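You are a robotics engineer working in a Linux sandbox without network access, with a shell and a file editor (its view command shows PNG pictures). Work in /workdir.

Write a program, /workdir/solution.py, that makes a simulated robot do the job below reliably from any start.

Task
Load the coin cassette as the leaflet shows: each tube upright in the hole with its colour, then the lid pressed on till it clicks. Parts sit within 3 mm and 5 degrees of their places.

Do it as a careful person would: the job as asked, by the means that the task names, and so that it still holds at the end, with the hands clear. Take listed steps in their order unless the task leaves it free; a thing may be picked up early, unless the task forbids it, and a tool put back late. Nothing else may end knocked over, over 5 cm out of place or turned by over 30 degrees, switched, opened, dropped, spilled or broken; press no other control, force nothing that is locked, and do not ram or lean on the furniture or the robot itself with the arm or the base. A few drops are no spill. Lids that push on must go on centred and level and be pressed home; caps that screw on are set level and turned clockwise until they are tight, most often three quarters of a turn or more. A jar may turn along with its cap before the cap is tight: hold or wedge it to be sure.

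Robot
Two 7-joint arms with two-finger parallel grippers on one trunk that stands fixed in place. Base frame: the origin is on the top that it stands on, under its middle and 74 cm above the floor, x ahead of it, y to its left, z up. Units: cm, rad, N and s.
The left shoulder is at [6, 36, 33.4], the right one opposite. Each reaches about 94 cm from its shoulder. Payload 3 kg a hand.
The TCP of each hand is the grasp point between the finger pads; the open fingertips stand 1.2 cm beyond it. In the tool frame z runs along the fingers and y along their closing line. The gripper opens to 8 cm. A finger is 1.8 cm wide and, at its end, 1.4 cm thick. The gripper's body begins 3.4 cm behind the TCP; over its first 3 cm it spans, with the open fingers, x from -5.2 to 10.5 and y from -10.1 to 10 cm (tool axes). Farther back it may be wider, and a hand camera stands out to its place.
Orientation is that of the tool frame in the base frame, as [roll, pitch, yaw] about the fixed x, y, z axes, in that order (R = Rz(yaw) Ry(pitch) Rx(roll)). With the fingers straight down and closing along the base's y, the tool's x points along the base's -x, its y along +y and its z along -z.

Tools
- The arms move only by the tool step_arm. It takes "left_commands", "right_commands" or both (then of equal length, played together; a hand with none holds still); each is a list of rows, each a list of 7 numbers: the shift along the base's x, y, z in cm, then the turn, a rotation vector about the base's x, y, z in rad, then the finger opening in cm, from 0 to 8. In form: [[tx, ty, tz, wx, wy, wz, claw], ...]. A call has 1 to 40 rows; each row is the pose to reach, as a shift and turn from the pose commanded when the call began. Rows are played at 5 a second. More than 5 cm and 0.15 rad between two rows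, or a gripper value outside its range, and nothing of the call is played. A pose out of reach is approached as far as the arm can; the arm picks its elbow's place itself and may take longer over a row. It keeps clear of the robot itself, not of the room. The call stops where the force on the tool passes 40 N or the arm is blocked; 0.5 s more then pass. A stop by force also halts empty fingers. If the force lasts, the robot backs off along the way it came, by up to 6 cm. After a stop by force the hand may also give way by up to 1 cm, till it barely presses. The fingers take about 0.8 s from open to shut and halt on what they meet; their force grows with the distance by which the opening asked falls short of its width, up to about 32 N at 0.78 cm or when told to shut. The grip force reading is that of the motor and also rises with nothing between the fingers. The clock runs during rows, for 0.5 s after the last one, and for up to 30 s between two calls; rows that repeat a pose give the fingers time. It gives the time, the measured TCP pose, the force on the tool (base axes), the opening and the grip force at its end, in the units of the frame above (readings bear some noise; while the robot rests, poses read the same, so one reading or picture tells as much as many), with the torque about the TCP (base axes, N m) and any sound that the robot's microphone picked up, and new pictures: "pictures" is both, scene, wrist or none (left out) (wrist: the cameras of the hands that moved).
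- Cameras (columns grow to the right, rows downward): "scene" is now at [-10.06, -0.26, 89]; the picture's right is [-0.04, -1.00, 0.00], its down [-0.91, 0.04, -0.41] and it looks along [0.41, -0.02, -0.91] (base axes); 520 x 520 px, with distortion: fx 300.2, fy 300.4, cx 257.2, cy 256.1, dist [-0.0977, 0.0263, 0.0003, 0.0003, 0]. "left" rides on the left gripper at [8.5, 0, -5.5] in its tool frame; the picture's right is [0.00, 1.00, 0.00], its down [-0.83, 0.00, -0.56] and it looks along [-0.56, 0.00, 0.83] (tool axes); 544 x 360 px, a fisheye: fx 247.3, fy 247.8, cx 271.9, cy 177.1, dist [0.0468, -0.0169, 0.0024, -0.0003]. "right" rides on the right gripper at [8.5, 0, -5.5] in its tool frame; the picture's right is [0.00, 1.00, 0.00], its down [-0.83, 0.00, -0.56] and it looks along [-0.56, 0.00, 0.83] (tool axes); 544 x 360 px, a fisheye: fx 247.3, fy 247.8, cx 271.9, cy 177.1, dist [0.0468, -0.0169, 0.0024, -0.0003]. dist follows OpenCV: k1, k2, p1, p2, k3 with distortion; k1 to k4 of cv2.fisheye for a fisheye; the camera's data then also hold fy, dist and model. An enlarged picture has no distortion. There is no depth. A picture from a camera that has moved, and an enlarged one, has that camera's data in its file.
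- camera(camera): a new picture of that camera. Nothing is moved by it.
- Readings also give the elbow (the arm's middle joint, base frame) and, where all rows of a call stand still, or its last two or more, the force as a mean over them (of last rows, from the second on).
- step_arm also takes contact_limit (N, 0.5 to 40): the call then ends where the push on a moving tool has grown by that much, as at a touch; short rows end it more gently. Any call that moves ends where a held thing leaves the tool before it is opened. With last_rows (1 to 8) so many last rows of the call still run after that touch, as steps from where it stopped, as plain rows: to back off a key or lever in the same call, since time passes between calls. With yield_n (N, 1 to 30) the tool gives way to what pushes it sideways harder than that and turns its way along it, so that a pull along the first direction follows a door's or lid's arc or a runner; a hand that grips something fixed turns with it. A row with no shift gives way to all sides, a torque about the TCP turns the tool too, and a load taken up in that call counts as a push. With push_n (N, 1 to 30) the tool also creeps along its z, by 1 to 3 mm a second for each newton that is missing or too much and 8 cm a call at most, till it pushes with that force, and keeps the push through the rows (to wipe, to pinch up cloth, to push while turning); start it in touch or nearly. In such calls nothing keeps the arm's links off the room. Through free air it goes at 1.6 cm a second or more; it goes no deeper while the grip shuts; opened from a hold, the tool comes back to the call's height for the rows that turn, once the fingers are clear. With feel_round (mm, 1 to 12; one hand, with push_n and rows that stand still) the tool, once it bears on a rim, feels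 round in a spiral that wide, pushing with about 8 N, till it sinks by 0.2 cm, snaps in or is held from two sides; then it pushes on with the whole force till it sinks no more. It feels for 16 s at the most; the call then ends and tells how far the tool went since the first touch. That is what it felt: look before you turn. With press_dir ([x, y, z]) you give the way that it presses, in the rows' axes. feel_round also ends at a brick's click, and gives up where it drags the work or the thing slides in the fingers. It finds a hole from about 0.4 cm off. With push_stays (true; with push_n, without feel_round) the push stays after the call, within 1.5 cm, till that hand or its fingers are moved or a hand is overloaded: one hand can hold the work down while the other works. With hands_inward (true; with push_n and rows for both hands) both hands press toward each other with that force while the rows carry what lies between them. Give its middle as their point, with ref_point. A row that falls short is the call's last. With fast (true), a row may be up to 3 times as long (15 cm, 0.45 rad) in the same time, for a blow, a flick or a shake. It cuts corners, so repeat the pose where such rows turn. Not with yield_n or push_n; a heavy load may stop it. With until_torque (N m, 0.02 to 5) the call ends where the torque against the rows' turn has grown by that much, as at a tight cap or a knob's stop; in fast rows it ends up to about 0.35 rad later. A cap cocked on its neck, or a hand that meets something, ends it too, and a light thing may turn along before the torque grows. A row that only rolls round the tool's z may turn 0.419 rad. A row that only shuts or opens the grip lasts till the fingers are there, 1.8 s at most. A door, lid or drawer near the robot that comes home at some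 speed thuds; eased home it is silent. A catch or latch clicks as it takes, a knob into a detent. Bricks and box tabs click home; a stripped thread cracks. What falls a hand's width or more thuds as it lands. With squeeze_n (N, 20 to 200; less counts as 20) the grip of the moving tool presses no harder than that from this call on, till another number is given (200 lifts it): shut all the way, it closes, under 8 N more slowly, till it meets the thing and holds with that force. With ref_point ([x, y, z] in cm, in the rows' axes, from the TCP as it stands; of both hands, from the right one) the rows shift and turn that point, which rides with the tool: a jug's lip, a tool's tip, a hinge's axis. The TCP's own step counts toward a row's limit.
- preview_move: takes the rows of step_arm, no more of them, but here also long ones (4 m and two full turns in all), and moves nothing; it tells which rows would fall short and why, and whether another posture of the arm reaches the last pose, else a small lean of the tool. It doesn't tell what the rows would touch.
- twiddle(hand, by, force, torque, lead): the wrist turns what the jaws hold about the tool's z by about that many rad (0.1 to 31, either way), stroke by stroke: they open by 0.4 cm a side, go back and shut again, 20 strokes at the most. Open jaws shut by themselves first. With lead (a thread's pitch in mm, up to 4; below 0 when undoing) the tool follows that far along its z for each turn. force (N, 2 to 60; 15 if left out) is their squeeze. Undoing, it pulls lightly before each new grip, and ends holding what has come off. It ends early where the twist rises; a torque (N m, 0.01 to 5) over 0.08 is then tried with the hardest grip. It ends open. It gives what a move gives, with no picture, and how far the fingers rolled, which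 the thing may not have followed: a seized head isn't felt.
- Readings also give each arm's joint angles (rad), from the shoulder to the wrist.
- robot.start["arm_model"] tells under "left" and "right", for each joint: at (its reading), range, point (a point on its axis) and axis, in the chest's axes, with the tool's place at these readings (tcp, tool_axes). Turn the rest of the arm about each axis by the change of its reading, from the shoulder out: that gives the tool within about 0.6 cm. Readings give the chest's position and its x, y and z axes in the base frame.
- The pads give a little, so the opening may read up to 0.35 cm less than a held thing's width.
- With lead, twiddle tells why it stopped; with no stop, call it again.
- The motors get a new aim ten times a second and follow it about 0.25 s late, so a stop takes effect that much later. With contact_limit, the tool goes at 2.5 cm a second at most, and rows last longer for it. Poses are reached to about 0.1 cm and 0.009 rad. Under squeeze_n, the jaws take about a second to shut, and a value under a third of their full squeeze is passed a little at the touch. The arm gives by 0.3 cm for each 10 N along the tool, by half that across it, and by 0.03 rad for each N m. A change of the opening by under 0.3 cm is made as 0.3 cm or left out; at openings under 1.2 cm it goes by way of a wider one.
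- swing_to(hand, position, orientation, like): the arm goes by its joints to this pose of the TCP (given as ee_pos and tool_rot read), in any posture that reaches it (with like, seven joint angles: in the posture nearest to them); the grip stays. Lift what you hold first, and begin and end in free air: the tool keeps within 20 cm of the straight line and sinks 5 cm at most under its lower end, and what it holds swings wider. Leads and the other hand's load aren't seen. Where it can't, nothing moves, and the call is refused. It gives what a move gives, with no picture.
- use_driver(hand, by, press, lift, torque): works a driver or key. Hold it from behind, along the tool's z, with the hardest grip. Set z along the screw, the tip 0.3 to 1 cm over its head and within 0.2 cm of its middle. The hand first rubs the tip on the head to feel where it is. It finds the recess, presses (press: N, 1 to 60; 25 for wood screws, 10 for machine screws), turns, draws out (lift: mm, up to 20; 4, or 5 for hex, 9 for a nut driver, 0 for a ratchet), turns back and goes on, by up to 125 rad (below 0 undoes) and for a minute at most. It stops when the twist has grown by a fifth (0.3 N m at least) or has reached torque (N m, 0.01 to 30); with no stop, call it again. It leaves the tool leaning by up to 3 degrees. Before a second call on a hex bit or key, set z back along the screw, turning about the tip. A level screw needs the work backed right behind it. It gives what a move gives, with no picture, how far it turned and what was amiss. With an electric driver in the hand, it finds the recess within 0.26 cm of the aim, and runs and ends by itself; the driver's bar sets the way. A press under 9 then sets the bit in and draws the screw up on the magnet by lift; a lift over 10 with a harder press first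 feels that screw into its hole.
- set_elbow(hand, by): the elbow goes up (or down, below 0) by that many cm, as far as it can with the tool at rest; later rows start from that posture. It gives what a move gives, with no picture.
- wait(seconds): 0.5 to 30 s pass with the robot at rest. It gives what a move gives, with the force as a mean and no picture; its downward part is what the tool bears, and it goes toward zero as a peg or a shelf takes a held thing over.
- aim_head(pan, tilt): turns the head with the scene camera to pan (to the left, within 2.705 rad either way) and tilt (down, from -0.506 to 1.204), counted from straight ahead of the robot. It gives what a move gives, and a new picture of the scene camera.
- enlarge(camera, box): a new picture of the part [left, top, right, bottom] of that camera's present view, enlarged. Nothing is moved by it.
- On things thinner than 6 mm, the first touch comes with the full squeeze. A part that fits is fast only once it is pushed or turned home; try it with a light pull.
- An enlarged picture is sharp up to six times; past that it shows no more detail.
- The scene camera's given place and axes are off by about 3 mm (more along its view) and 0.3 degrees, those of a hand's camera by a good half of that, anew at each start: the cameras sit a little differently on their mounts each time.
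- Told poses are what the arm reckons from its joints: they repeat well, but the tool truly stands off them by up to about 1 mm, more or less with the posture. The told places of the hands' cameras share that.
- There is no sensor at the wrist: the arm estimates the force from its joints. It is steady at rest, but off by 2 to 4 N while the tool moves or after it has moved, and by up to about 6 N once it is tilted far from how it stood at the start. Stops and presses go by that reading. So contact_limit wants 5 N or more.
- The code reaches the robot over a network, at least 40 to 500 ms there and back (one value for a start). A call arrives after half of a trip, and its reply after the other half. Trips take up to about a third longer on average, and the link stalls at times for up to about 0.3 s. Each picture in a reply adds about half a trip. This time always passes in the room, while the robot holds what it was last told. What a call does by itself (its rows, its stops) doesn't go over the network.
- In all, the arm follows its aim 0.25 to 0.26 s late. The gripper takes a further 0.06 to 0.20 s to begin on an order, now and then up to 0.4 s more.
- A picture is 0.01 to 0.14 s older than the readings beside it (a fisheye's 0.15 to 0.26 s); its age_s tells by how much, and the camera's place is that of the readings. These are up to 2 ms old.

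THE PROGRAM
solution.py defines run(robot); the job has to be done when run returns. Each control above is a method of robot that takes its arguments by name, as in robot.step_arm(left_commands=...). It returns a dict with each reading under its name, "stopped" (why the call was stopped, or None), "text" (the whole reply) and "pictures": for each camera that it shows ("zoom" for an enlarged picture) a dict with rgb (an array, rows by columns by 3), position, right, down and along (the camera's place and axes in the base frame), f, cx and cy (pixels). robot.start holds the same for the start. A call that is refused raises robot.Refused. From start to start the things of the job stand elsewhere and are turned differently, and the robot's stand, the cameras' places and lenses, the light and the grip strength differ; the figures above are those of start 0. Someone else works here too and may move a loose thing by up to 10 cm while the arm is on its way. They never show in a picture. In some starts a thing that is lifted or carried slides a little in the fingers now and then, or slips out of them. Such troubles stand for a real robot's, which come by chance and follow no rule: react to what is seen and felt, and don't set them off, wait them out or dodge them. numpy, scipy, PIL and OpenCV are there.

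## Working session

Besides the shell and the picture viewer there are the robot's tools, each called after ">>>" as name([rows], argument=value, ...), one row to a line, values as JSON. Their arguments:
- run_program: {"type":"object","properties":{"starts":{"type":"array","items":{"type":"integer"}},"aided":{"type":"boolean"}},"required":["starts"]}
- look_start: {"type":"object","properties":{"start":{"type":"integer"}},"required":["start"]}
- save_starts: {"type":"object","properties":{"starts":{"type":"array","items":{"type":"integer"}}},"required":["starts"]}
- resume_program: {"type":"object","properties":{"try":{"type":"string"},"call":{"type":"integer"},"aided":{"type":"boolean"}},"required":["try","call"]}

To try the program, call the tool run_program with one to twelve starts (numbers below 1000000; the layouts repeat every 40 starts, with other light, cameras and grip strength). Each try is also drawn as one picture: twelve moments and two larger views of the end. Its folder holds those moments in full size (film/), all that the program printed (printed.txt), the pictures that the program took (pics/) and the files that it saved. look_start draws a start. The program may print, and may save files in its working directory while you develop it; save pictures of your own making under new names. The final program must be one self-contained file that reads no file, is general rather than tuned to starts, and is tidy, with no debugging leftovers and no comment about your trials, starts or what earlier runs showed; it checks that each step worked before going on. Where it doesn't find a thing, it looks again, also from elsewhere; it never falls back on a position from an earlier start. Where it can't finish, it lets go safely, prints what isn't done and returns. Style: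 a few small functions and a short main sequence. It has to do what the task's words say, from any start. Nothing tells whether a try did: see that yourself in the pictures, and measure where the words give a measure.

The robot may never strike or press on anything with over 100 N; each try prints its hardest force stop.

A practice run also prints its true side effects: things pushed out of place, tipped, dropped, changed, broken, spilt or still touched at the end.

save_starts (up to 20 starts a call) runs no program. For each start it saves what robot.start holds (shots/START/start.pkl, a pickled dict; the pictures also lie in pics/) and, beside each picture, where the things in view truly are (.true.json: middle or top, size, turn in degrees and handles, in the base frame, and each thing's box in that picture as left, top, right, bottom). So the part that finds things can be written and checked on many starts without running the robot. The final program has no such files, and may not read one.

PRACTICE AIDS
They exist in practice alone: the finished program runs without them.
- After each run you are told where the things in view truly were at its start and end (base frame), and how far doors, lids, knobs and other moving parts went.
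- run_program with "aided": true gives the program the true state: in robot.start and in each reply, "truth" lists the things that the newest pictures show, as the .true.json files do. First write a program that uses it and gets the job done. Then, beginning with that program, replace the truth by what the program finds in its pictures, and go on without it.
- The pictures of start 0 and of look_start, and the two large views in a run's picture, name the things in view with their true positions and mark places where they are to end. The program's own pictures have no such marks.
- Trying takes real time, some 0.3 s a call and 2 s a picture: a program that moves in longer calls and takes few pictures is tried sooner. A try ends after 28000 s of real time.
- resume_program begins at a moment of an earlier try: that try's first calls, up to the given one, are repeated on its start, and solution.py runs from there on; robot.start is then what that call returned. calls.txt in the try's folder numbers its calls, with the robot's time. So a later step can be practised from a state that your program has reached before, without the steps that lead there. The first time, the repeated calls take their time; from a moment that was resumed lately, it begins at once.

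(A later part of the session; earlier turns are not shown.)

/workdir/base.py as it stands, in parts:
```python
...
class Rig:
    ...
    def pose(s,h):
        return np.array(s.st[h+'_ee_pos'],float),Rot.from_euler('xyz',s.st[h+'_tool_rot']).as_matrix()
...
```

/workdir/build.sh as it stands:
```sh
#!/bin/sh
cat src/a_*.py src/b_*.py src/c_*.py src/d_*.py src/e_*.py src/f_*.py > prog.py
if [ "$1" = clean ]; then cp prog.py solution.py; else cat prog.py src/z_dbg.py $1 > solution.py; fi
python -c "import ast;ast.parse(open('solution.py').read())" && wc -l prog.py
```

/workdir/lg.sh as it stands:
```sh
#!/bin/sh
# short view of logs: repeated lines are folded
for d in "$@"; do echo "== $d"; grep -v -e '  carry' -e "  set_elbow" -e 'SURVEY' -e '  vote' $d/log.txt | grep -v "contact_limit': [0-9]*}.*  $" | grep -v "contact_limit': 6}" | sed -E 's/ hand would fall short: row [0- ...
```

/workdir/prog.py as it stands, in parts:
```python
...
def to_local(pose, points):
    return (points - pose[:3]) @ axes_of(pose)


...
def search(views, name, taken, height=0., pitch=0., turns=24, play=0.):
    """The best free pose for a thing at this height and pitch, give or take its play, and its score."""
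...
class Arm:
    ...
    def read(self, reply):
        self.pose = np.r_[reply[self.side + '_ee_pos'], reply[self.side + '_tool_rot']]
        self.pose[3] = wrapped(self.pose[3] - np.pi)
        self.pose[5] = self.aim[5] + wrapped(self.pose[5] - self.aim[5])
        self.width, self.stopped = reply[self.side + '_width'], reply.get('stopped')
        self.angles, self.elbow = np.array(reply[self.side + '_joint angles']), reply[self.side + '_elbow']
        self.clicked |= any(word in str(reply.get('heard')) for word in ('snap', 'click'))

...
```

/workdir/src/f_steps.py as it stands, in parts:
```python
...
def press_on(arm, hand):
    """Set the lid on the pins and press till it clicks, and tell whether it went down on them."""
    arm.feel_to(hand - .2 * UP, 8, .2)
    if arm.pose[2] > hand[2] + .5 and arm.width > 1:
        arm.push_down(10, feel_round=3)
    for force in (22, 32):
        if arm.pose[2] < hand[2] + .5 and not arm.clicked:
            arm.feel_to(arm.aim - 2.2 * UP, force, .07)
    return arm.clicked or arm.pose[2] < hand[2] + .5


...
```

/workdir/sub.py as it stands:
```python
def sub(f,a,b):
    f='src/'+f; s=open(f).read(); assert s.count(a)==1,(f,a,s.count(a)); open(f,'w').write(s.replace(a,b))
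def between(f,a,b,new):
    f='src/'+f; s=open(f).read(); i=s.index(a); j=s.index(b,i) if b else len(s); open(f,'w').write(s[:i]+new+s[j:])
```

>>> run_program(starts=[121,123,126,135,138,143])

```text
start 121: the program ran to its end; ended at 744 s after 378 calls; force stops 0; side effects: none; picture: runs/039_start121/film.png
truly, at the start (base frame, cm): cassette frame middle [39.9, -8.9, 6.4], turned -102.0 degrees; two euro tube middle [47.8, -27.9, 5.3], turned -10.0 degrees; one euro tube middle [34.2, 9.3, 5.3], turned 70.0 degrees; fifty cent tube middle [41.7, -43.2, 5.3], turned -6.0 degrees; twenty cent tube middle [23.7, 0.0, 6.0], turned -45.0 degrees; ten cent tube middle [30.9, -33.4, 6.0], turned -101.0 degrees; five cent tube middle [22.3, 4.6, 6.0], turned -56.0 degrees; cassette lid middle [16.4, -20.8, 0.8], turned -169.0 degrees; leaflet middle [61.8, -12.3, 13.3], turned -88.0 degrees; tube stand middle [30.7, -38.1, 1.4], turned -92.0 degrees; tube stand middle [22.3, 4.6, 1.4], turned -73.0 degrees; masking tape middle [65.8, -58.0, 1.3], turned -90.0 degrees
truly, at the end (base frame, cm): cassette frame middle [38.9, -14.1, 6.4], turned -102.0 degrees; two euro tube middle [41.2, -4.9, 6.5], turned -44.0 degrees; one euro tube middle [40.5, -8.6, 6.5], turned 89.0 degrees; fifty cent tube middle [39.6, -12.3, 6.5], turned -42.0 degrees; twenty cent tube middle [38.9, -16.0, 6.5], turned -68.0 degrees; ten cent tube middle [38.1, -19.7, 6.5], turned 133.0 degrees; five cent tube middle [37.3, -23.5, 6.5], turned -125.0 degrees; cassette lid middle [39.3, -14.1, 12.7], turned -102.0 degrees
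frame: not where it was expected
done

start 123: the program ran to its end; ended at 897 s after 407 calls; force stops 0; side effects: none; picture: runs/039_start123/film.png
truly, at the start (base frame, cm): cassette frame middle [34.0, -6.7, 6.4], turned -102.0 degrees; two euro tube middle [23.6, -37.9, 5.3], turned 164.0 degrees; one euro tube middle [20.2, 13.1, 5.3], turned -174.0 degrees; fifty cent tube middle [28.4, -49.1, 5.3], turned -142.0 degrees; twenty cent tube middle [30.6, 14.9, 6.0], turned -64.0 degrees; ten cent tube middle [37.7, -31.1, 6.0], turned -128.0 degrees; five cent tube middle [30.7, 19.7, 6.0], turned -75.0 degrees; cassette lid middle [21.2, -19.7, 0.8], turned -84.0 degrees; leaflet middle [58.9, 7.1, 13.3], turned -84.0 degrees; tube stand middle [30.7, 19.7, 1.4], turned -92.0 degrees; tube stand middle [35.4, -35.3, 1.4], turned -119.0 degrees
truly, at the end (base frame, cm): cassette frame middle [34.0, -6.7, 6.4], turned -102.0 degrees; two euro tube middle [36.4, 2.4, 6.5], turned -56.0 degrees; one euro tube middle [35.6, -1.3, 6.5], turned 141.0 degrees; fifty cent tube middle [34.8, -5.0, 6.5], turned -73.0 degrees; twenty cent tube middle [34.0, -8.7, 6.5], turned -74.0 degrees; ten cent tube middle [33.2, -12.4, 6.5], turned -35.0 degrees; five cent tube middle [32.3, -16.1, 6.5], turned -21.0 degrees; cassette lid middle [34.4, -6.8, 12.7], turned -102.0 degrees
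stopped in row 8 (right hand): the held thing left the tool; the commanded pose is now the measured one
done

start 126: the program ran to its end; ended at 919 s after 359 calls; force stops 0; side effects: none; picture: runs/039_start126/film.png
truly, at the start (base frame, cm): cassette frame middle [45.0, 0.9, 6.4], turned -90.0 degrees; two euro tube middle [22.0, -36.0, 5.3], turned -65.0 degrees; one euro tube middle [16.2, 1.2, 5.3], turned -172.0 degrees; fifty cent tube middle [16.7, -45.2, 5.3], turned -159.0 degrees; twenty cent tube middle [33.6, 16.1, 6.0], turned -64.0 degrees; ten cent tube middle [45.0, -28.0, 6.0], turned -91.0 degrees; five cent tube middle [33.7, 20.9, 6.0], turned -75.0 degrees; cassette lid middle [27.2, -6.6, 0.8], turned -70.0 degrees; leaflet middle [61.9, -9.9, 13.3], turned -90.0 degrees; tube stand middle [33.7, 20.9, 1.4], turned -92.0 degrees; tube stand middle [45.7, -32.7, 1.4], turned -82.0 degrees
truly, at the end (base frame, cm): cassette frame middle [45.0, 0.9, 6.4], turned -90.0 degrees; two euro tube middle [45.4, 10.3, 6.5], turned 70.0 degrees; one euro tube middle [45.4, 6.5, 6.5], turned 85.0 degrees; fifty cent tube middle [45.4, 2.7, 6.5], turned 143.0 degrees; twenty cent tube middle [45.4, -1.1, 6.5], turned 139.0 degrees; ten cent tube middle [45.4, -4.9, 6.5], turned 45.0 degrees; five cent tube middle [45.4, -8.7, 6.5], turned -86.0 degrees; cassette lid middle [45.4, 0.9, 12.7], turned -90.0 degrees
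lid: something is in the way of the fingers
done

start 135: the program ran to its end; ended at 844 s after 388 calls; force stops 0; side effects: none; picture: runs/039_start135/film.png
truly, at the start (base frame, cm): cassette frame middle [38.7, -11.8, 6.4], turned 85.0 degrees; two euro tube middle [43.3, -31.1, 5.3], turned 115.0 degrees; one euro tube middle [17.0, 13.3, 5.3], turned -112.0 degrees; fifty cent tube middle [26.7, -51.4, 5.3], turned -79.0 degrees; twenty cent tube middle [34.5, 14.9, 6.0], turned -96.0 degrees; ten cent tube middle [20.8, -32.0, 6.0], turned -89.0 degrees; five cent tube middle [37.3, 18.9, 6.0], turned -107.0 degrees; cassette lid middle [17.6, -10.3, 0.8], turned 135.0 degrees; leaflet middle [60.3, -3.3, 13.3], turned -93.0 degrees; tube stand middle [37.3, 18.9, 1.4], turned -124.0 degrees
truly, at the end (base frame, cm): cassette frame middle [38.7, -11.8, 6.4], turned 85.0 degrees; two euro tube middle [37.5, -21.2, 6.5], turned 108.0 degrees; one euro tube middle [37.8, -17.4, 6.5], turned -155.0 degrees; fifty cent tube middle [38.1, -13.6, 6.5], turned -97.0 degrees; twenty cent tube middle [38.5, -9.9, 6.5], turned 113.0 degrees; ten cent tube middle [38.8, -6.1, 6.5], turned -140.0 degrees; five cent tube middle [39.2, -2.3, 6.5], turned 176.0 degrees; cassette lid middle [38.3, -11.8, 12.7], turned 85.0 degrees
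stopped in row 5 (right hand): the held thing left the tool; the commanded pose is now the measured one
stopped in row 17 (left hand): the held thing left the tool; the commanded pose is now the measured one
done

start 138: the program ran to its end; ended at 739 s after 323 calls; force stops 0; side effects: none; picture: runs/039_start138/film.png
truly, at the start (base frame, cm): cassette frame middle [36.9, -8.8, 6.4], turned 77.0 degrees; two euro tube middle [23.6, -17.4, 5.3], turned 114.0 degrees; one euro tube middle [38.7, 17.7, 5.3], turned -97.0 degrees; fifty cent tube middle [34.9, -50.1, 5.3], turned 37.0 degrees; twenty cent tube middle [28.8, 11.7, 6.0], turned -62.0 degrees; ten cent tube middle [28.8, -32.6, 6.0], turned -129.0 degrees; five cent tube middle [28.8, 16.5, 6.0], turned -73.0 degrees; cassette lid middle [14.1, -3.9, 0.8], turned 90.0 degrees; leaflet middle [58.0, -7.3, 13.3], turned -92.0 degrees; tube stand middle [28.8, 16.5, 1.4], turned -90.0 degrees
truly, at the end (base frame, cm): cassette frame middle [36.9, -8.8, 6.4], turned 77.0 degrees; two euro tube middle [34.4, -17.9, 6.5], turned 28.0 degrees; one euro tube middle [35.2, -14.3, 6.5], turned -147.0 degrees; fifty cent tube middle [36.1, -10.6, 6.5], turned -157.0 degrees; twenty cent tube middle [37.0, -6.9, 6.5], turned -78.0 degrees; ten cent tube middle [37.8, -3.2, 6.5], turned -108.0 degrees; five cent tube middle [38.7, 0.5, 6.5], turned 117.0 degrees; cassette lid middle [36.5, -8.7, 12.7], turned 77.0 degrees
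done

start 143: the program ran to its end; ended at 845 s after 466 calls; force stops 0; side effects: none; picture: runs/039_start143/film.png
truly, at the start (base frame, cm): cassette frame middle [38.7, -12.1, 6.4], turned -70.0 degrees; two euro tube middle [24.5, -35.6, 5.3], turned 23.0 degrees; one euro tube middle [41.4, 27.0, 5.3], turned 163.0 degrees; fifty cent tube middle [18.8, -39.0, 5.3], turned -85.0 degrees; twenty cent tube middle [25.7, 9.2, 6.0], turned -68.0 degrees; ten cent tube middle [33.7, -34.1, 6.0], turned -79.0 degrees; five cent tube middle [26.2, 13.9, 6.0], turned -79.0 degrees; cassette lid middle [17.3, -10.3, 0.8], turned 82.0 degrees; leaflet middle [60.1, -14.7, 13.3], turned -87.0 degrees; tube stand middle [35.4, -38.6, 1.4], turned -70.0 degrees
truly, at the end (base frame, cm): cassette frame middle [38.7, -12.1, 6.4], turned -70.0 degrees; two euro tube middle [35.8, -3.0, 6.5], turned 160.0 degrees; one euro tube middle [37.1, -6.6, 6.5], turned 109.0 degrees; fifty cent tube middle [38.4, -10.2, 6.5], turned -134.0 degrees; twenty cent tube middle [39.7, -13.7, 6.5], turned -47.0 degrees; ten cent tube middle [41.0, -17.3, 6.5], turned 7.0 degrees; five cent tube middle [42.3, -20.9, 6.5], turned -162.0 degrees; cassette lid middle [39.1, -12.0, 12.7], turned 110.0 degrees
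stopped in row 6 (right hand): the held thing left the tool; the commanded pose is now the measured one
done
```

```bash
cd /workdir; grep LEANT runs/039*/log.txt; for s in 121 126; do W=200 ./lg.sh runs/039_start$s | grep -v -e preview -e ' more$' -e swing_to; done; grep -B4 'in the way' runs/039_start126/log.txt | cut -c1-300
```

```text
runs/039_start121/log.txt:[365 1038s]   LEANT step_arm the right tool went since the first touch: [-0.07, 0.12, -0.82]
runs/039_start126/log.txt:[348 1151s]   LEANT step_arm the left tool went since the first touch: [-0.01, -0.07, -0.14]
== runs/039_start121
[17] PLAN purple right grip [ 0. 0. -3.05 0. 0. 0. ] top 15 SEAT 
[29] RETRY frame: not where it was expected
[29] fit frame [39.837, -8.26, 0.0, 0.0, 0.0, 4.51] -> [40.66, -8.619, -0.058, -0.0, 0.0, 4.504] q [0.3, 0.24, 0.27, 0.24, 0.27, 0.27, 0.28, 0.31, 0.31, 0.3] col 0.14
[63] PLAN purple right grip [ 0. 0. -3.05 0. 0. 0. ] top 15 SEAT 
[98] PLAN yellow right grip [ 0. 0. -3.05 0. 0. 0. ] top 15 SEAT 
[137] PLAN green right grip [ 0. 0. -3.05 0. 0. 0. ] top 15 SEAT 
[170] PLAN orange right grip [ 0. 0. -3.05 0. 0. 0. ] top 15 SEAT 
[210] PLAN blue left grip [ 0. 0. -3.05 0. 0. 0. ] top 15 SEAT 
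[277] PLAN red right grip [ 0. 0. -3.05 0. 0. 0. ] top 22 SEAT 
[317] PLAN lid right grip [ 2.97 -0. -2.86 0. 0.52 0. ] top 8 STAND [36. 27. 2.62]
[347] PLAN lid right grip [ 0. 0. -0.7 0. 0. 0. ] top 19 SEAT 
[364] step right {'contact_limit': 8} [39.33, -14.23, 14.28] F [-1.2, 0.3, 0.8] w 4.16 the force on the tool changed by as much as was asked; the 
[365] step right {'push_n': 10, 'press_dir': [0, 0, -1], 'feel_round': 3} [39.3, -14.13, 13.51] F [-0.6, -2.0, 2.9] w 4.16 it sank and bears again, or is held from two sides; the com 
[365] LEANT step_arm the right tool went since the first touch: [-0.07, 0.12, -0.82]
[366] step right {'contact_limit': 22} [39.28, -14.1, 13.38] F [-0.1, -1.2, 1.2] w 4.16 the force on the tool changed by as much as was asked; the snap
[378] END
== runs/039_start126
[19] PLAN purple right grip [-2.49 -0. -1.16 0. 1.13 0. ] top 14 STAND [ 36. -45. 2.09]
[47] PLAN purple right grip [ 0. 0. -3.05 0. 0. 0. ] top 15 SEAT 
[82] PLAN yellow right grip [ 0. 0. -3.05 0. 0. 0. ] top 15 SEAT 
[118] PLAN green right grip [-2.66 0. -0.71 0. 1.31 0. ] top 14 STAND [ 36. -45. 2.09]
[122] fit green [16.767, -45.695, 5.25, 0.0, 0.0, 2.479] -> [16.52, -45.199, 5.49, 0.0, 0.0, 2.479] q [0.65, 0.65, 0.65, 0.65, 0.65, 0.65, 0.65, 0.65, 0.29, 0.65] col -0.04
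[147] PLAN green right grip [ 0. 0. -3.05 0. 0. 0. ] top 15 SEAT 
[179] PLAN orange right grip [ 0. 0. -3.05 0. 0. 0. ] top 15 SEAT 
[214] PLAN blue right grip [ 0. 0. -3.05 0. 0. 0. ] top 18 SEAT 
[246] PLAN red right grip [ 0. 0. -3.05 0. 0. 0. ] top 15 SEAT 
[285] PLAN lid left grip [ 0. 0. -0.7 0. 0. 0. ] top 19 SEAT 
[292] RETRY lid: something is in the way of the fingers
[318] PLAN lid left grip [ 0. 0. -0.7 0. 0. 0. ] top 19 SEAT 
[343] fit lid [-0.146, -0.054, -0.909, 0.0, -0.016, -0.003] -> [-0.209, -0.014, -0.864, 0.001, -0.04, -0.0] q [0.51, 0.55, 0.51, 0.35, 0.36, 0.33] col 0.54
[348] step left {'push_n': 10, 'press_dir': [0, 0, -1], 'feel_round': 3} [45.42, 0.83, 13.17] F [-2.6, 2.1, 5.8] w 4.18 
[348] LEANT step_arm the left tool went since the first touch: [-0.01, -0.07, -0.14]
[349] step left {'contact_limit': 22} [45.43, 0.89, 13.06] F [-0.8, -0.8, -0.1] w 4.18 the force on the tool changed by as much as was asked; the snap
[359] END
[285 904s] PLAN lid left there [30.   66.   42.    0.    0.15  1.57] [27.44 -7.29 18.    0.    0.   -1.22] [27.44 -7.29 14.    0.    0.   -1.22] grip [ 0.   0.  -0.7  0.   0.   0. ] top 19 SEAT 
[285 904s]   carry [27.44 -7.29 12.    0.    0.   -1.22] [32.    0.57 18.9   0.    0.    1.56] [32.    0.57 18.9   0.    0.    1.56]
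[289 915s]   fit lid [27.436, -7.286, 0.8, 0.0, 0.0, -1.223] -> [27.028, -6.319, 0.41, 0.0, 0.0, -1.219] q [0.86, 0.86, 0.86, 0.86, 0.86, 0.86, 0.86, 0.86, 0.86, 0.86] col 0.86
[292 921s]   step left {'contact_limit': 8} [27.08, -6.37, 2.72] F [-1.1, 0.0, 0.8] w 6.6 stopped in row 25 (left hand): the force on the tool changed by as much as was asked; the  
[292 921s] RETRY lid: something is in the way of the fingers
```

```bash
cd /workdir && sed -n '/^\[292/,$p' runs/039_start126/log.txt | grep -v -e preview -e swing | sed -E 's/SURVEY.*(lid [^)]*\)).*/SURVEY \1/' | cut -c1-260
```

```text
[292 921s]   step left {'contact_limit': 8} [27.08, -6.37, 2.72] F [-1.1, 0.0, 0.8] w 6.6 stopped in row 25 (left hand): the force on the tool changed by as much as was asked; the  
[292 921s] RETRY lid: something is in the way of the fingers
[314 1015s] SURVEY lid 6.89 (28.3,0.9,0.8 p0 y291)
[318 1029s] PLAN lid left there [30.   66.   42.    0.    0.15  1.57] [32.   40.   42.    0.    0.08  1.75] [28.34  0.89 18.    0.    0.    1.93] [28.34  0.89 14.    0.    0.    1.93] grip [ 0.   0.  -0.7  0.   0.   0. ] top 19 SEAT 
[318 1029s]   carry [28.34  0.89  8.    0.    0.    1.93] [31.97  0.61 18.9   0.    0.    1.57] [31.97  0.61 18.9   0.    0.    1.57]
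[322 1035s]   set_elbow left 8.5 [4.5, 25.91, 64.4] [-0.5, -0.2, 1.6, 2.7, 0.4, 0.5, -0.5] 
[323 1040s]   fit lid [28.338, 0.89, 0.8, 0.0, 0.0, 1.929] -> [28.335, 1.09, 0.513, 0.0, 0.0, 1.93] q [0.87, 0.87, 0.87, 0.87, 0.87, 0.87, 0.87, 0.87, 0.87, 0.87] col 0.83
[326 1046s]   step left {'contact_limit': 8} [28.21, 1.14, 1.5] F [-1.1, 0.0, 0.6] w 6.6  
[331 1053s]   step left {'contact_limit': 15} [31.91, 0.64, 18.95] F [-0.7, 0.0, -0.6] w 4.15  
[332 1065s]   fit frame [45.068, 0.542, 0.0, 0.0, 0.0, 4.707] -> [45.046, 0.641, -0.385, 0.001, -0.0, 4.714] q [0.63, 0.64, 0.64, 0.64, 0.63, 0.64, 0.64, 0.64, 0.64, 0.64] col 1.02
[333 1075s]   fit lid [0.0, 0.0, -0.7, 0.0, 0.0, 0.0] -> [-0.146, -0.054, -0.909, 0.0, -0.016, -0.003] q [0.56, 0.58, 0.56, 0.56, 0.42, 0.38] col 0.50
[337 1087s]   step left {'contact_limit': 8} [45.3, 0.82, 13.72] F [-0.5, 0.3, 0.7] w 4.15 stopped in row 20 (left hand): the force on the tool changed by as much as was asked; the  
[338 1091s]   step left {'contact_limit': 22} [45.33, 0.82, 13.71] F [-0.2, -1.2, 1.4] w 4.15 stopped in row 13 (left hand): the force on the tool changed by as much as was asked; the  
[339 1097s]   step left {'contact_limit': 32} [45.35, 0.8, 13.69] F [-1.2, -0.2, 0.9] w 4.15 stopped in row 18 (left hand): the force on the tool changed by as much as was asked; the  
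[342 1108s]   fit frame [45.046, 0.641, -0.385, 0.001, -0.0, 4.714] -> [45.111, 0.655, -0.437, 0.002, -0.001, 4.711] q [0.64, 0.64, 0.64, 0.64, 0.64, 0.64, 0.64, 0.64, 0.64, 0.64] col 1.01
[343 1115s]   fit lid [-0.146, -0.054, -0.909, 0.0, -0.016, -0.003] -> [-0.209, -0.014, -0.864, 0.001, -0.04, -0.0] q [0.51, 0.55, 0.51, 0.35, 0.36, 0.33] col 0.54
[347 1125s]   step left {'contact_limit': 8} [45.4, 0.91, 14.06] F [-1.6, -1.5, -1.0] w 4.15 stopped in row 19 (left hand): the force on the tool changed by as much as was asked; the  
[348 1151s]   step left {'push_n': 10, 'press_dir': [0, 0, -1], 'feel_round': 3} [45.42, 0.83, 13.17] F [-2.6, 2.1, 5.8] w 4.18  
[348 1151s]   LEANT step_arm the left tool went since the first touch: [-0.01, -0.07, -0.14]
[349 1156s]   step left {'contact_limit': 22} [45.43, 0.89, 13.06] F [-0.8, -0.8, -0.1] w 4.18 stopped in row 13 (left hand): the force on the tool changed by as much as was asked; the  snap
[359 1197s] SURVEY lid inf (45.5,0.5,12.7 p0 y270)
[359 1197s] END
```

```bash
cd /workdir && cat > t_lid.py <<'EOF'
import glob,re,numpy as np
from prog import *
for f in sorted(glob.glob('runs/02[6-9]*/log.txt')+glob.glob('runs/0[34]*/log.txt')):
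    L=open(f).read().split('\n')
    for i,l in enumerate(L):
        if ' fit lid' in l and ' fit frame' in L[i-1]:
            fr=np.array(eval(re.search(r'-> (\[[^\]]*\])',L[i-1]).group(1))); g=np.array(eval(re.search(r'-> (\[[^\]]*\])',l).group(1)))
            z=12.7+fr[2]-g[2]; s=''
            for m in L[i+1:i+7]:
                if ' fit' in m or 'SURVEY' in m: break
                k=re.search(r"step \w+ \{'(\w+)': (\d+).*?\} (\[[^\]]*\])",m)
                if k:
                    p=np.array(eval(k.group(3))); 
                    if not s: p0=p
                    d=to_local(fr,p[None])[0]-to_local(fr,p0[None])[0]
                    s+=' %s%s %+.2f%s'%(k.group(1)[0],k.group(2),p[2]-z,'*' if 'snap' in m else '')
            print(f[5:-8].ljust(14),'fz %+.2f g %+.2f %+.2f %+.2f p %+.3f'%(fr[2],*g[:3],g[4]),s,' d %+.2f %+.2f'%tuple(d[:2]))
EOF
python t_lid.py
```

```text
026_start13    fz -0.30 g -0.04 +0.13 -0.93 p +0.000  c8 +0.11 c22 -0.01*  d +0.02 -0.04
026_start24    fz +0.05 g -0.07 +0.09 -0.49 p +0.001  c8 +1.02 p10 +0.20 c22 +0.20 c30 +0.07*  d +0.12 -0.20
026_start5     fz -0.21 g -0.03 +0.21 -1.05 p -0.003  c8 +0.29 c22 -0.21*  d +0.07 +0.09
026_start6     fz -0.30 g -0.05 +0.20 -0.96 p -0.000  c8 +0.11 c22 -0.03*  d +0.01 +0.05
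026_start7     fz -0.30 g -0.04 +0.15 -0.93 p -0.002   d +0.01 +0.05
026_start7     fz -0.31 g -0.05 +0.11 -0.97 p -0.003  c8 +0.14 c22 +0.00*  d +0.01 -0.01
026_start8     fz -0.12 g +0.01 +0.10 -0.78 p +0.003  c8 +0.15 c22 +0.03*  d -0.06 +0.00
027_start41    fz +0.04 g -0.00 -0.02 -0.68 p +0.003  c8 +0.13 c22 +0.02*  d -0.03 -0.05
027_start42    fz -0.24 g -0.04 +0.16 -0.86 p -0.002  c8 +0.18 c22 +0.18 c30 -0.22*  d +0.03 +0.02
027_start43    fz -0.38 g +0.08 +0.21 -1.49 p +0.010  c8 +1.35 p10 +0.43 c22 +0.28*  d -0.15 +0.03
027_start49    fz -0.44 g +0.09 +0.01 -1.06 p +0.001  c8 +0.93 p10 +0.17 c22 +0.07*  d +0.10 -0.02
027_start51    fz -0.22 g -0.06 +0.10 -0.81 p +0.014  c8 +0.24 c22 +0.10*  d -0.03 -0.02
027_start52    fz -0.08 g +0.03 +0.05 -0.68 p -0.000  c8 +0.18 c22 +0.07*  d +0.01 -0.02
028_start54    fz -0.35 g +0.02 -0.07 -1.19 p +0.003  c8 -0.07 c22 -0.21*  d +0.00 +0.06
028_start55    fz -0.03 g -0.02 -0.01 -0.66 p -0.002  c8 +0.14 c22 +0.02*  d -0.01 -0.03
028_start56    fz -0.23 g -0.09 +0.13 -0.95 p -0.007  c8 +0.06 c22 -0.05*  d -0.00 -0.05
028_start58    fz -0.13 g -0.08 +0.05 -1.28 p +0.004  c8 +0.15 c22 +0.02*  d -0.01 -0.02
028_start60    fz -0.10 g -0.11 -0.04 -0.72 p -0.009  c8 +0.14 c22 +0.02*  d +0.02 +0.01
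029_start61    fz +0.04 g -0.00 +0.01 -0.62 p +0.005  c8 +0.11 c22 +0.01*  d -0.02 -0.03
029_start62    fz -0.27 g +0.01 -0.08 -0.85 p +0.002  c8 +0.11 c22 -0.01*  d +0.02 -0.03
029_start63    fz -0.03 g -0.01 -0.02 -0.63 p +0.013  c8 +0.13 c22 +0.04*  d -0.05 -0.04
029_start65    fz -0.10 g -0.04 +0.14 -0.73 p +0.008  c8 +0.12 c22 +0.01*  d -0.04 +0.01
029_start67    fz -0.21 g +0.03 +0.05 -0.83 p -0.001  c8 +0.15 c22 +0.15 c30 -0.19*  d +0.00 -0.00
029_start67    fz -0.22 g -0.03 +0.06 -0.77 p +0.006  c8 +0.13 c22 +0.01*  d -0.03 -0.03
029_start69    fz -0.13 g +0.06 +0.18 -0.89 p -0.001  c8 +0.02 c22 -0.08*  d -0.03 -0.00
031_start103   fz +0.17 g +0.00 +0.03 -0.44 p -0.001  c8 +0.98 p10 +0.17 c22 +0.03*  d +0.13 -0.11
031_start109   fz -0.42 g -0.01 +0.04 -1.28 p +0.005  c8 -0.02 c22 -0.14*  d -0.03 -0.01
031_start59    fz -0.24 g +0.01 -0.01 -0.89 p +0.003  c8 +0.13 c22 +0.01*  d -0.02 -0.02
031_start80    fz -0.35 g -0.03 -0.10 -0.94 p -0.008  c8 +0.59 p10 +0.18 c22 +0.06*  d +0.02 +0.05
031_start93    fz -0.15 g -0.09 +0.02 -0.79 p +0.003  c8 +0.37 c22 +0.26*  d -0.02 -0.02
031_start97    fz +0.01 g -0.02 -0.00 -0.55 p +0.005  c8 +0.20 c22 +0.09*  d -0.05 -0.02
032_start44    fz -0.22 g -0.01 +0.06 -0.74 p +0.014  c8 +0.21 c22 +0.09*  d +0.01 -0.05
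032_start50    fz -0.27 g -0.06 +0.30 -1.01 p -0.000  c8 +0.80 p10 -0.04 c22 -0.17*  d -0.01 -0.02
032_start66    fz -0.37 g -0.03 -0.02 -1.60 p +0.002  c8 +0.14 c22 -0.01*  d -0.02 +0.06
032_start68    fz -0.22 g +0.04 +0.10 -0.94 p +0.001  c8 +0.84 p10 +0.10 c22 -0.12*  d -0.08 +0.08
032_start99    fz -0.01 g -0.02 +0.13 -0.61 p +0.003  c8 +0.20 c22 +0.21 c30 +0.09*  d -0.01 +0.00
034_start47    fz -0.40 g -0.02 -0.00 -1.01 p -0.006  c8 +0.14 c22 +0.14 c30 +0.01*  d +0.07 -0.01
036_start45    fz +0.03 g -0.02 +0.12 -0.62 p -0.002  c8 +0.11 c22 +0.01*  d +0.02 -0.00
036_start48    fz -0.26 g +0.02 -0.13 -0.99 p +0.005  c8 +0.10 c22 -0.01*  d +0.05 -0.05
036_start53    fz -0.24 g +0.06 -0.05 -0.85 p +0.006  c8 +0.16 c22 +0.05*  d +0.02 -0.02
036_start64    fz -0.01 g +0.00 +0.02 -0.62 p +0.009  c8 +0.22 c22 +0.10*  d -0.04 -0.03
036_start87    fz -0.42 g -0.07 -0.06 -1.20 p +0.003  c8 +0.06 c22 -0.07*  d +0.01 -0.01
036_start94    fz -0.43 g -0.03 +0.04 -1.05 p +0.003  c8 +0.13 c22 -0.01*  d -0.03 +0.02
037_start45    fz -0.03 g -0.03 +0.07 -0.60 p +0.000  c8 +0.20 c22 +0.19 c32 -0.36*  d -0.09 -0.04
038_start109   fz -0.35 g -0.02 +0.03 -1.17 p +0.002  c8 -0.10 c22 -0.19*  d -0.02 +0.06
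038_start139   fz -0.28 g -0.02 -0.07 -1.32 p -0.003  c8 +0.11 c22 -0.00*  d +0.03 +0.01
038_start80    fz -0.41 g +0.02 -0.06 -0.89 p -0.010  c8 +0.27 c22 +0.13*  d +0.02 -0.04
038_start85    fz -0.32 g -0.01 +0.03 -1.28 p +0.004  c8 +0.17 c22 +0.07*  d +0.04 -0.00
038_start90    fz -0.15 g -0.12 +0.15 -0.61 p -0.003  c8 +0.19 c22 +0.08*  d +0.04 +0.00
038_start97    fz +0.03 g -0.02 +0.02 -0.55 p -0.002  c8 +1.06 p10 +0.19 c22 +0.05*  d -0.31 +0.02
039_start121   fz +0.22 g -0.03 +0.25 -0.40 p +0.004  c8 +0.96 p10 +0.19 c22 +0.06*  d -0.12 -0.08
039_start123   fz -0.16 g +0.00 +0.00 -1.07 p +0.001  c8 +0.47 c22 +0.34*  d +0.02 -0.04
039_start126   fz -0.39 g -0.15 -0.05 -0.91 p -0.016  c8 +0.50 c22 +0.49 c32 +0.47  d +0.02 +0.05
039_start126   fz -0.44 g -0.21 -0.01 -0.86 p -0.040  c8 +0.93 p10 +0.04 c22 -0.07*  d +0.02 +0.03
039_start135   fz -0.06 g -0.02 +0.12 -0.63 p +0.006  c8 +0.21 c22 +0.08*  d +0.05 +0.01
039_start138   fz +0.12 g -0.03 -0.03 -0.51 p +0.006  c8 +0.17 c22 +0.04*  d -0.02 +0.02
039_start143   fz -0.10 g -0.07 +0.28 -0.68 p +0.005  c8 +0.17 c22 +0.03*  d +0.02 -0.05
```

```bash
cd /workdir && cat > e.py <<'EOF'
from sub import *
sub('f_steps.py', "if arm.pose[2] > hand[2] + .5 and arm.width > 1:", "if arm.pose[2] > hand[2] + .3 and arm.width > 1:")
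sub('f_steps.py', "if arm.pose[2] < hand[2] + .5 and not arm.clicked:", "if arm.pose[2] < hand[2] + .6 and not arm.clicked:")
sub('f_steps.py', "return arm.clicked or arm.pose[2] < hand[2] + .5", "return arm.clicked or arm.pose[2] < hand[2] + .4")
EOF
python e.py && ./build.sh
```

```text
1223 prog.py
```

>>> run_program(starts=[124,133,134,144,145,128])

```text
start 124: the program ran to its end; ended at 1117 s after 527 calls; force stops 0; side effects: none; picture: runs/040_start124/film.png
truly, at the start (base frame, cm): cassette frame middle [32.1, -8.8, 6.4], turned -95.0 degrees; two euro tube middle [42.5, -8.8, 5.3], turned 118.0 degrees; one euro tube middle [51.3, 12.7, 1.4], turned -122.0 degrees; fifty cent tube middle [42.4, -32.3, 5.3], turned 103.0 degrees; twenty cent tube middle [40.8, 16.7, 6.0], turned -92.0 degrees; ten cent tube middle [30.6, -35.8, 6.0], turned -91.0 degrees; five cent tube middle [43.2, 20.9, 6.0], turned -103.0 degrees; cassette lid middle [13.1, -4.0, 0.8], turned -77.0 degrees; leaflet middle [59.2, -13.6, 13.3], turned -89.0 degrees; tube stand middle [43.2, 20.9, 1.4], turned -120.0 degrees
truly, at the end (base frame, cm): cassette frame middle [32.1, -8.8, 6.4], turned -95.0 degrees; two euro tube middle [33.3, 0.6, 6.5], turned -160.0 degrees; one euro tube middle [33.0, -3.2, 6.5], turned 96.0 degrees; fifty cent tube middle [32.6, -7.0, 6.5], turned -132.0 degrees; twenty cent tube middle [32.3, -10.7, 6.5], turned -3.0 degrees; ten cent tube middle [31.9, -14.5, 6.5], turned 43.0 degrees; five cent tube middle [31.5, -18.2, 6.5], turned -163.0 degrees; cassette lid middle [32.5, -8.8, 12.7], turned -95.0 degrees
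yellow: the fingers did not get it
done

start 133: the program ran to its end; ended at 1047 s after 530 calls; force stops 0; side effects: none; picture: runs/040_start133/film.png
truly, at the start (base frame, cm): cassette frame middle [41.2, -1.3, 6.4], turned -95.0 degrees; two euro tube middle [43.8, -30.0, 1.4], turned 118.0 degrees; one euro tube middle [19.4, 21.8, 5.3], turned 164.0 degrees; fifty cent tube middle [10.2, -23.9, 5.3], turned -122.0 degrees; twenty cent tube middle [39.1, 24.7, 6.0], turned -76.0 degrees; ten cent tube middle [31.0, -26.2, 6.0], turned -72.0 degrees; five cent tube middle [40.3, 29.4, 6.0], turned -87.0 degrees; cassette lid middle [20.6, -9.9, 0.8], turned -9.0 degrees; leaflet middle [60.3, -6.6, 13.3], turned -94.0 degrees; tube stand middle [40.3, 29.4, 1.4], turned -104.0 degrees
truly, at the end (base frame, cm): cassette frame middle [41.2, -1.3, 6.4], turned -95.0 degrees; two euro tube middle [42.3, 8.1, 6.5], turned -145.0 degrees; one euro tube middle [42.0, 4.3, 6.5], turned 142.0 degrees; fifty cent tube middle [41.7, 0.5, 6.5], turned 93.0 degrees; twenty cent tube middle [41.4, -3.3, 6.5], turned -74.0 degrees; ten cent tube middle [41.1, -7.1, 6.5], turned -115.0 degrees; five cent tube middle [40.8, -10.9, 6.5], turned 149.0 degrees; cassette lid middle [41.6, -1.4, 12.7], turned -95.0 degrees
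green: no way to take it on
done

start 134: the program ran to its end; ended at 1207 s after 607 calls; force stops 0; side effects: none; picture: runs/040_start134/film.png
truly, at the start (base frame, cm): cassette frame middle [37.1, 9.6, 6.4], turned -97.0 degrees; two euro tube middle [26.6, -21.3, 1.4], turned 87.0 degrees; one euro tube middle [37.6, 48.5, 5.3], turned -116.0 degrees; fifty cent tube middle [13.0, -2.0, 5.3], turned 46.0 degrees; twenty cent tube middle [34.4, 31.5, 6.0], turned -59.0 degrees; ten cent tube middle [38.8, -12.3, 6.0], turned -103.0 degrees; five cent tube middle [34.1, 36.3, 6.0], turned -70.0 degrees; cassette lid middle [15.3, 15.9, 0.8], turned 33.0 degrees; leaflet middle [62.6, 3.9, 13.3], turned -90.0 degrees; tube stand middle [34.1, 36.3, 1.4], turned -87.0 degrees; tube stand middle [38.5, -17.1, 1.4], turned -94.0 degrees
truly, at the end (base frame, cm): cassette frame middle [37.1, 9.6, 6.4], turned -97.0 degrees; two euro tube middle [38.7, 18.9, 6.5], turned -27.0 degrees; one euro tube middle [38.2, 15.2, 6.5], turned 108.0 degrees; fifty cent tube middle [37.7, 11.5, 6.5], turned 130.0 degrees; twenty cent tube middle [37.2, 7.7, 6.5], turned -40.0 degrees; ten cent tube middle [36.8, 3.9, 6.5], turned -129.0 degrees; five cent tube middle [36.3, 0.1, 6.5], turned -128.0 degrees; cassette lid middle [37.5, 9.6, 12.7], turned -97.0 degrees
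stopped in row 5 (left hand): the held thing left the tool; the commanded pose is now the measured one
stopped in row 9 (left hand): the held thing left the tool; the commanded pose is now the measured one
stopped in row 13 (left hand): the held thing left the tool; the commanded pose is now the measured one
stopped in row 5 (right hand): the held thing left the tool; the commanded pose is now the measured one
done

start 144: the program ran to its end; ended at 1576 s after 660 calls; force stops 0; side effects: none; picture: runs/040_start144/film.png
truly, at the start (base frame, cm): cassette frame middle [37.1, -7.3, 6.4], turned -92.0 degrees; two euro tube middle [47.2, -30.9, 5.3], turned 116.0 degrees; one euro tube middle [8.3, 11.3, 1.4], turned 63.0 degrees; fifty cent tube middle [47.5, -19.3, 5.3], turned 108.0 degrees; twenty cent tube middle [23.2, 2.2, 6.0], turned -57.0 degrees; ten cent tube middle [37.1, -26.9, 6.0], turned -88.0 degrees; five cent tube middle [22.7, 7.0, 6.0], turned -68.0 degrees; cassette lid middle [15.3, -15.0, 0.8], turned -141.0 degrees; leaflet middle [61.5, -10.4, 13.3], turned -90.0 degrees
truly, at the end (base frame, cm): cassette frame middle [37.1, -7.3, 6.4], turned -92.0 degrees; two euro tube middle [37.8, 2.2, 6.5], turned -156.0 degrees; one euro tube middle [37.7, -1.6, 6.5], turned 98.0 degrees; fifty cent tube middle [37.6, -5.4, 6.5], turned 51.0 degrees; twenty cent tube middle [37.4, -9.2, 6.5], turned -65.0 degrees; ten cent tube middle [37.3, -13.0, 6.5], turned -51.0 degrees; five cent tube middle [37.1, -16.8, 6.5], turned 1.0 degrees; cassette lid middle [37.5, -7.3, 12.7], turned -92.0 degrees
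stopped in row 27 (right hand): the held thing left the tool; the commanded pose is now the measured one
green: something is in the way of the fingers
green: something is in the way of the fingers
done

start 145: the program ran to its end; ended at 836 s after 391 calls; force stops 0; side effects: none; picture: runs/040_start145/film.png
truly, at the start (base frame, cm): cassette frame middle [38.9, -7.2, 6.4], turned -77.0 degrees; two euro tube middle [47.5, -25.5, 5.3], turned 39.0 degrees; one euro tube middle [18.2, 26.9, 5.3], turned 37.0 degrees; fifty cent tube middle [27.9, -44.2, 1.4], turned 154.0 degrees; twenty cent tube middle [18.2, 6.7, 6.0], turned -101.0 degrees; ten cent tube middle [33.8, -26.7, 6.0], turned -99.0 degrees; five cent tube middle [21.2, 10.4, 6.0], turned -112.0 degrees; cassette lid middle [21.0, -21.5, 0.8], turned -69.0 degrees; leaflet middle [62.2, -3.1, 13.3], turned -90.0 degrees; tube stand middle [33.8, -31.5, 1.4], turned -90.0 degrees
truly, at the end (base frame, cm): cassette frame middle [38.9, -7.2, 6.4], turned -77.0 degrees; two euro tube middle [37.2, 2.1, 6.5], turned -20.0 degrees; one euro tube middle [38.0, -1.6, 6.5], turned 58.0 degrees; fifty cent tube middle [38.9, -5.3, 6.5], turned -123.0 degrees; twenty cent tube middle [39.7, -9.0, 6.5], turned 140.0 degrees; ten cent tube middle [40.6, -12.7, 6.5], turned -2.0 degrees; five cent tube middle [41.5, -16.4, 6.5], turned -81.0 degrees; cassette lid middle [39.3, -7.1, 12.7], turned -77.0 degrees
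done

start 128: the program ran to its end; ended at 1092 s after 494 calls; force stops 0; side effects: none; picture: runs/040_start128/film.png
truly, at the start (base frame, cm): cassette frame middle [34.9, -8.7, 6.4], turned -105.0 degrees; two euro tube middle [20.7, -30.8, 5.3], turned -123.0 degrees; one euro tube middle [39.4, 15.2, 5.3], turned 61.0 degrees; fifty cent tube middle [28.9, -49.5, 5.3], turned -149.0 degrees; twenty cent tube middle [14.2, -0.1, 6.0], turned -102.0 degrees; ten cent tube middle [41.4, -30.2, 6.0], turned -111.0 degrees; five cent tube middle [17.2, 3.6, 6.0], turned -113.0 degrees; cassette lid middle [7.5, -15.7, 0.8], turned 173.0 degrees; leaflet middle [57.2, -10.0, 13.3], turned -90.0 degrees; tube stand middle [40.4, -34.9, 1.4], turned -102.0 degrees
truly, at the end (base frame, cm): cassette frame middle [34.9, -8.7, 6.4], turned -104.0 degrees; two euro tube middle [37.7, 0.3, 6.5], turned -150.0 degrees; one euro tube middle [36.7, -3.3, 6.5], turned 19.0 degrees; fifty cent tube middle [35.8, -7.0, 6.5], turned 65.0 degrees; twenty cent tube middle [34.8, -10.6, 6.5], turned 141.0 degrees; ten cent tube middle [33.9, -14.3, 6.5], turned 146.0 degrees; five cent tube middle [32.9, -18.0, 6.5], turned 77.0 degrees; cassette lid middle [35.3, -8.8, 12.7], turned 76.0 degrees
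lid: the fingers missed it
stopped in row 4 (left hand): the held thing left the tool; the commanded pose is now the measured one
done
```

```bash
cd /workdir; grep LEANT runs/040*/log.txt | grep -v 'first touch'; grep -B4 'did not get' runs/040_start124/log.txt | cut -c1-300; grep -A30 'did not get' runs/040_start124/log.txt | grep -m1 SURVEY | grep -o 'yellow [^)]*)'; echo; grep -B3 -e 'in the way' runs/040_start144/log.txt | cut -c1-300; grep SURVEY runs/040_start144/log.txt | grep -o 'green [^)]*)'; grep 'PLAN green' runs/040_start144/log.txt | sed 's/there.*grip//'; echo; grep -B4 'missed' runs/040_start128/log.txt | cut -c1-300;  grep SURVEY runs/040_start128/log.txt | grep -o 'lid [^)]*)'
```

```text
[61 194s]   carry [49.44 14.   15.    0.    0.   -0.25] [55.73 35.   15.    0.    0.    2.62] [55.73 35.    7.5   0.    0.    2.62]
[64 203s]   fit yellow [51.145, 12.957, 1.342, 0.0, 1.571, -0.546] -> [51.146, 12.587, 1.332, 0.0, 1.571, -0.549] q [0.73, 0.73, 0.73, 0.73, 0.73, 0.73, 0.52, 0.73, 0.73, 0.51] col 0.87
[64 203s]   vote yellow 0.4
[67 209s]   step left {'contact_limit': 8} [49.43, 13.62, 1.53] F [0.5, 0.6, -0.1] w 5.79  
[68 211s] RETRY yellow: the fingers did not get it
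yellow 4.33 (61.6,13.6,1.3 p90 y-7)

[273 1293s]   fit green [24.025, -3.855, 1.392, 0.0, 1.571, 3.202] -> [24.196, -3.878, 1.517, 0.0, 1.571, 3.193] q [0.68, 0.68, 0.68, 0.68, 0.68, 0.68, 0.68, 0.68, 0.68, 0.68] col 0.92
[273 1293s]   vote green 0.48
[276 1300s]   step left {'contact_limit': 8} [27.94, -3.65, 1.81] F [1.3, 0.3, -0.4] w 5.21 stopped in row 25 (left hand): the force on the tool changed by as much as was asked; the  
[276 1300s] RETRY green: something is in the way of the fingers
--
[315 1446s]   fit green [24.0, -3.859, 1.392, 0.0, 1.571, 3.198] -> [24.166, -3.904, 1.482, 0.0, 1.571, 3.191] q [0.66, 0.66, 0.66, 0.66, 0.66, 0.66, 0.66, 0.66, 0.66, 0.66] col 0.92
[315 1446s]   vote green 0.48
[318 1454s]   step left {'contact_limit': 8} [27.97, -3.73, 1.76] F [-1.0, -1.0, -1.1] w 5.21 stopped in row 25 (left hand): the force on the tool changed by as much as was asked; the  
[318 1454s] RETRY green: something is in the way of the fingers
green 2.13 (47.3,-19.6,5.2 p0 y0)
green 4.49 (47.3,-19.5,5.2 p0 y0)
green 2.19 (47.3,-19.6,5.2 p0 y0)
green 4.48 (47.3,-19.5,5.2 p0 y0)
green 2.19 (47.3,-19.6,5.2 p0 y0)
green 4.58 (47.3,-19.6,5.2 p0 y0)
green 2.14 (47.3,-19.6,5.2 p0 y0)
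green 4.42 (47.3,-19.5,5.2 p0 y0)
green 2.19 (47.3,-19.6,5.2 p0 y0)
green 4.52 (47.3,-19.5,5.2 p0 y0)
green 4.48 (24.0,-3.9,1.4 p90 y183)
green 4.45 (24.0,-3.9,1.4 p90 y183)
green 4.34 (24.0,-3.9,1.4 p90 y183)
green 1.66 (38.8,20.7,1.4 p90 y180)
green 3.17 (38.8,20.8,1.4 p90 y181)
green 2.17 (45.1,23.6,5.2 p0 y0)
green 4.22 (45.1,23.6,5.2 p0 y0)
green inf (37.5,-5.6,6.5 p0 y268)
green inf (37.5,-5.5,6.4 p0 y268)
green inf (37.4,-5.6,6.4 p0 y268)
green inf (37.5,-5.6,6.5 p0 y268)
green inf (37.5,-5.6,6.5 p0 y268)
green inf (37.4,-5.7,6.5 p0 y268)
[224 1102s] PLAN green right  [ 0.    0.   -3.05  0.    0.    0.  ] top 15 SEAT 
[269 1285s] PLAN green left  [ 3.59 -0.   -1.27  0.    1.83  0.  ] top 15 LAY [39.   21.    3.14]
[311 1437s] PLAN green left  [ 3.59 -0.   -1.27  0.    1.83  0.  ] top 15 LAY [39.   21.    3.14]
[354 1581s] PLAN green left  [ 3.59 -0.   -1.27  0.    1.83  0.  ] top 15 LAY [39.   21.    3.14]
[402 1756s] PLAN green right  [-2.58 -0.   -1.    0.    1.31  0.  ] top 14 STAND [45.   24.    6.28]
[443 1919s] PLAN green left  [ 0.    0.   -3.05  0.    0.    0.  ] top 15 SEAT 

[329 983s]   set_elbow left 1.2 [14.59, 21.8, 61.5] [0.8, 0.3, 0.6, 2.3, -0.3, 0.6, 0.7] 
[330 994s]   fit lid [7.798, -15.203, 0.8, 0.0, 0.0, 3.011] -> [7.56, -15.95, 0.475, 0.0, 0.0, 3.02] q [0.83, 0.83, 0.83, 0.83, 0.83, 0.83, 0.83, 0.83, 0.83, 0.83] col 0.88
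[332 1001s]   step left {'contact_limit': 8} [18.62, -16.12, 3.53] F [1.3, 0.3, -0.8] w 0.0  
[333 1003s]   step left {'contact_limit': 6} [18.6, -16.1, 1.93] F [-0.1, 0.2, -0.3] w 0.0  
[333 1003s] RETRY lid: the fingers missed it
lid 2.17 (7.9,-15.3,0.8 p0 y352)
lid 2.17 (7.9,-15.3,0.8 p0 y352)
lid 2.15 (7.7,-15.2,0.8 p0 y352)
lid 2.19 (7.8,-15.2,0.8 p0 y352)
lid 2.17 (7.9,-15.3,0.8 p0 y172)
lid 2.19 (7.8,-15.2,0.8 p0 y352)
lid 2.23 (7.9,-15.3,0.8 p0 y172)
lid 2.24 (7.9,-15.3,0.8 p0 y352)
lid 2.29 (7.8,-15.2,0.8 p0 y173)
lid 4.33 (6.3,-20.5,0.8 p0 y177)
lid 2.33 (15.1,-15.2,0.8 p0 y354)
lid 4.97 (14.6,-15.5,0.8 p0 y354)
lid 2.14 (35.9,24.7,0.8 p0 y-1)
lid inf (35.6,-8.0,12.7 p0 y256)
```

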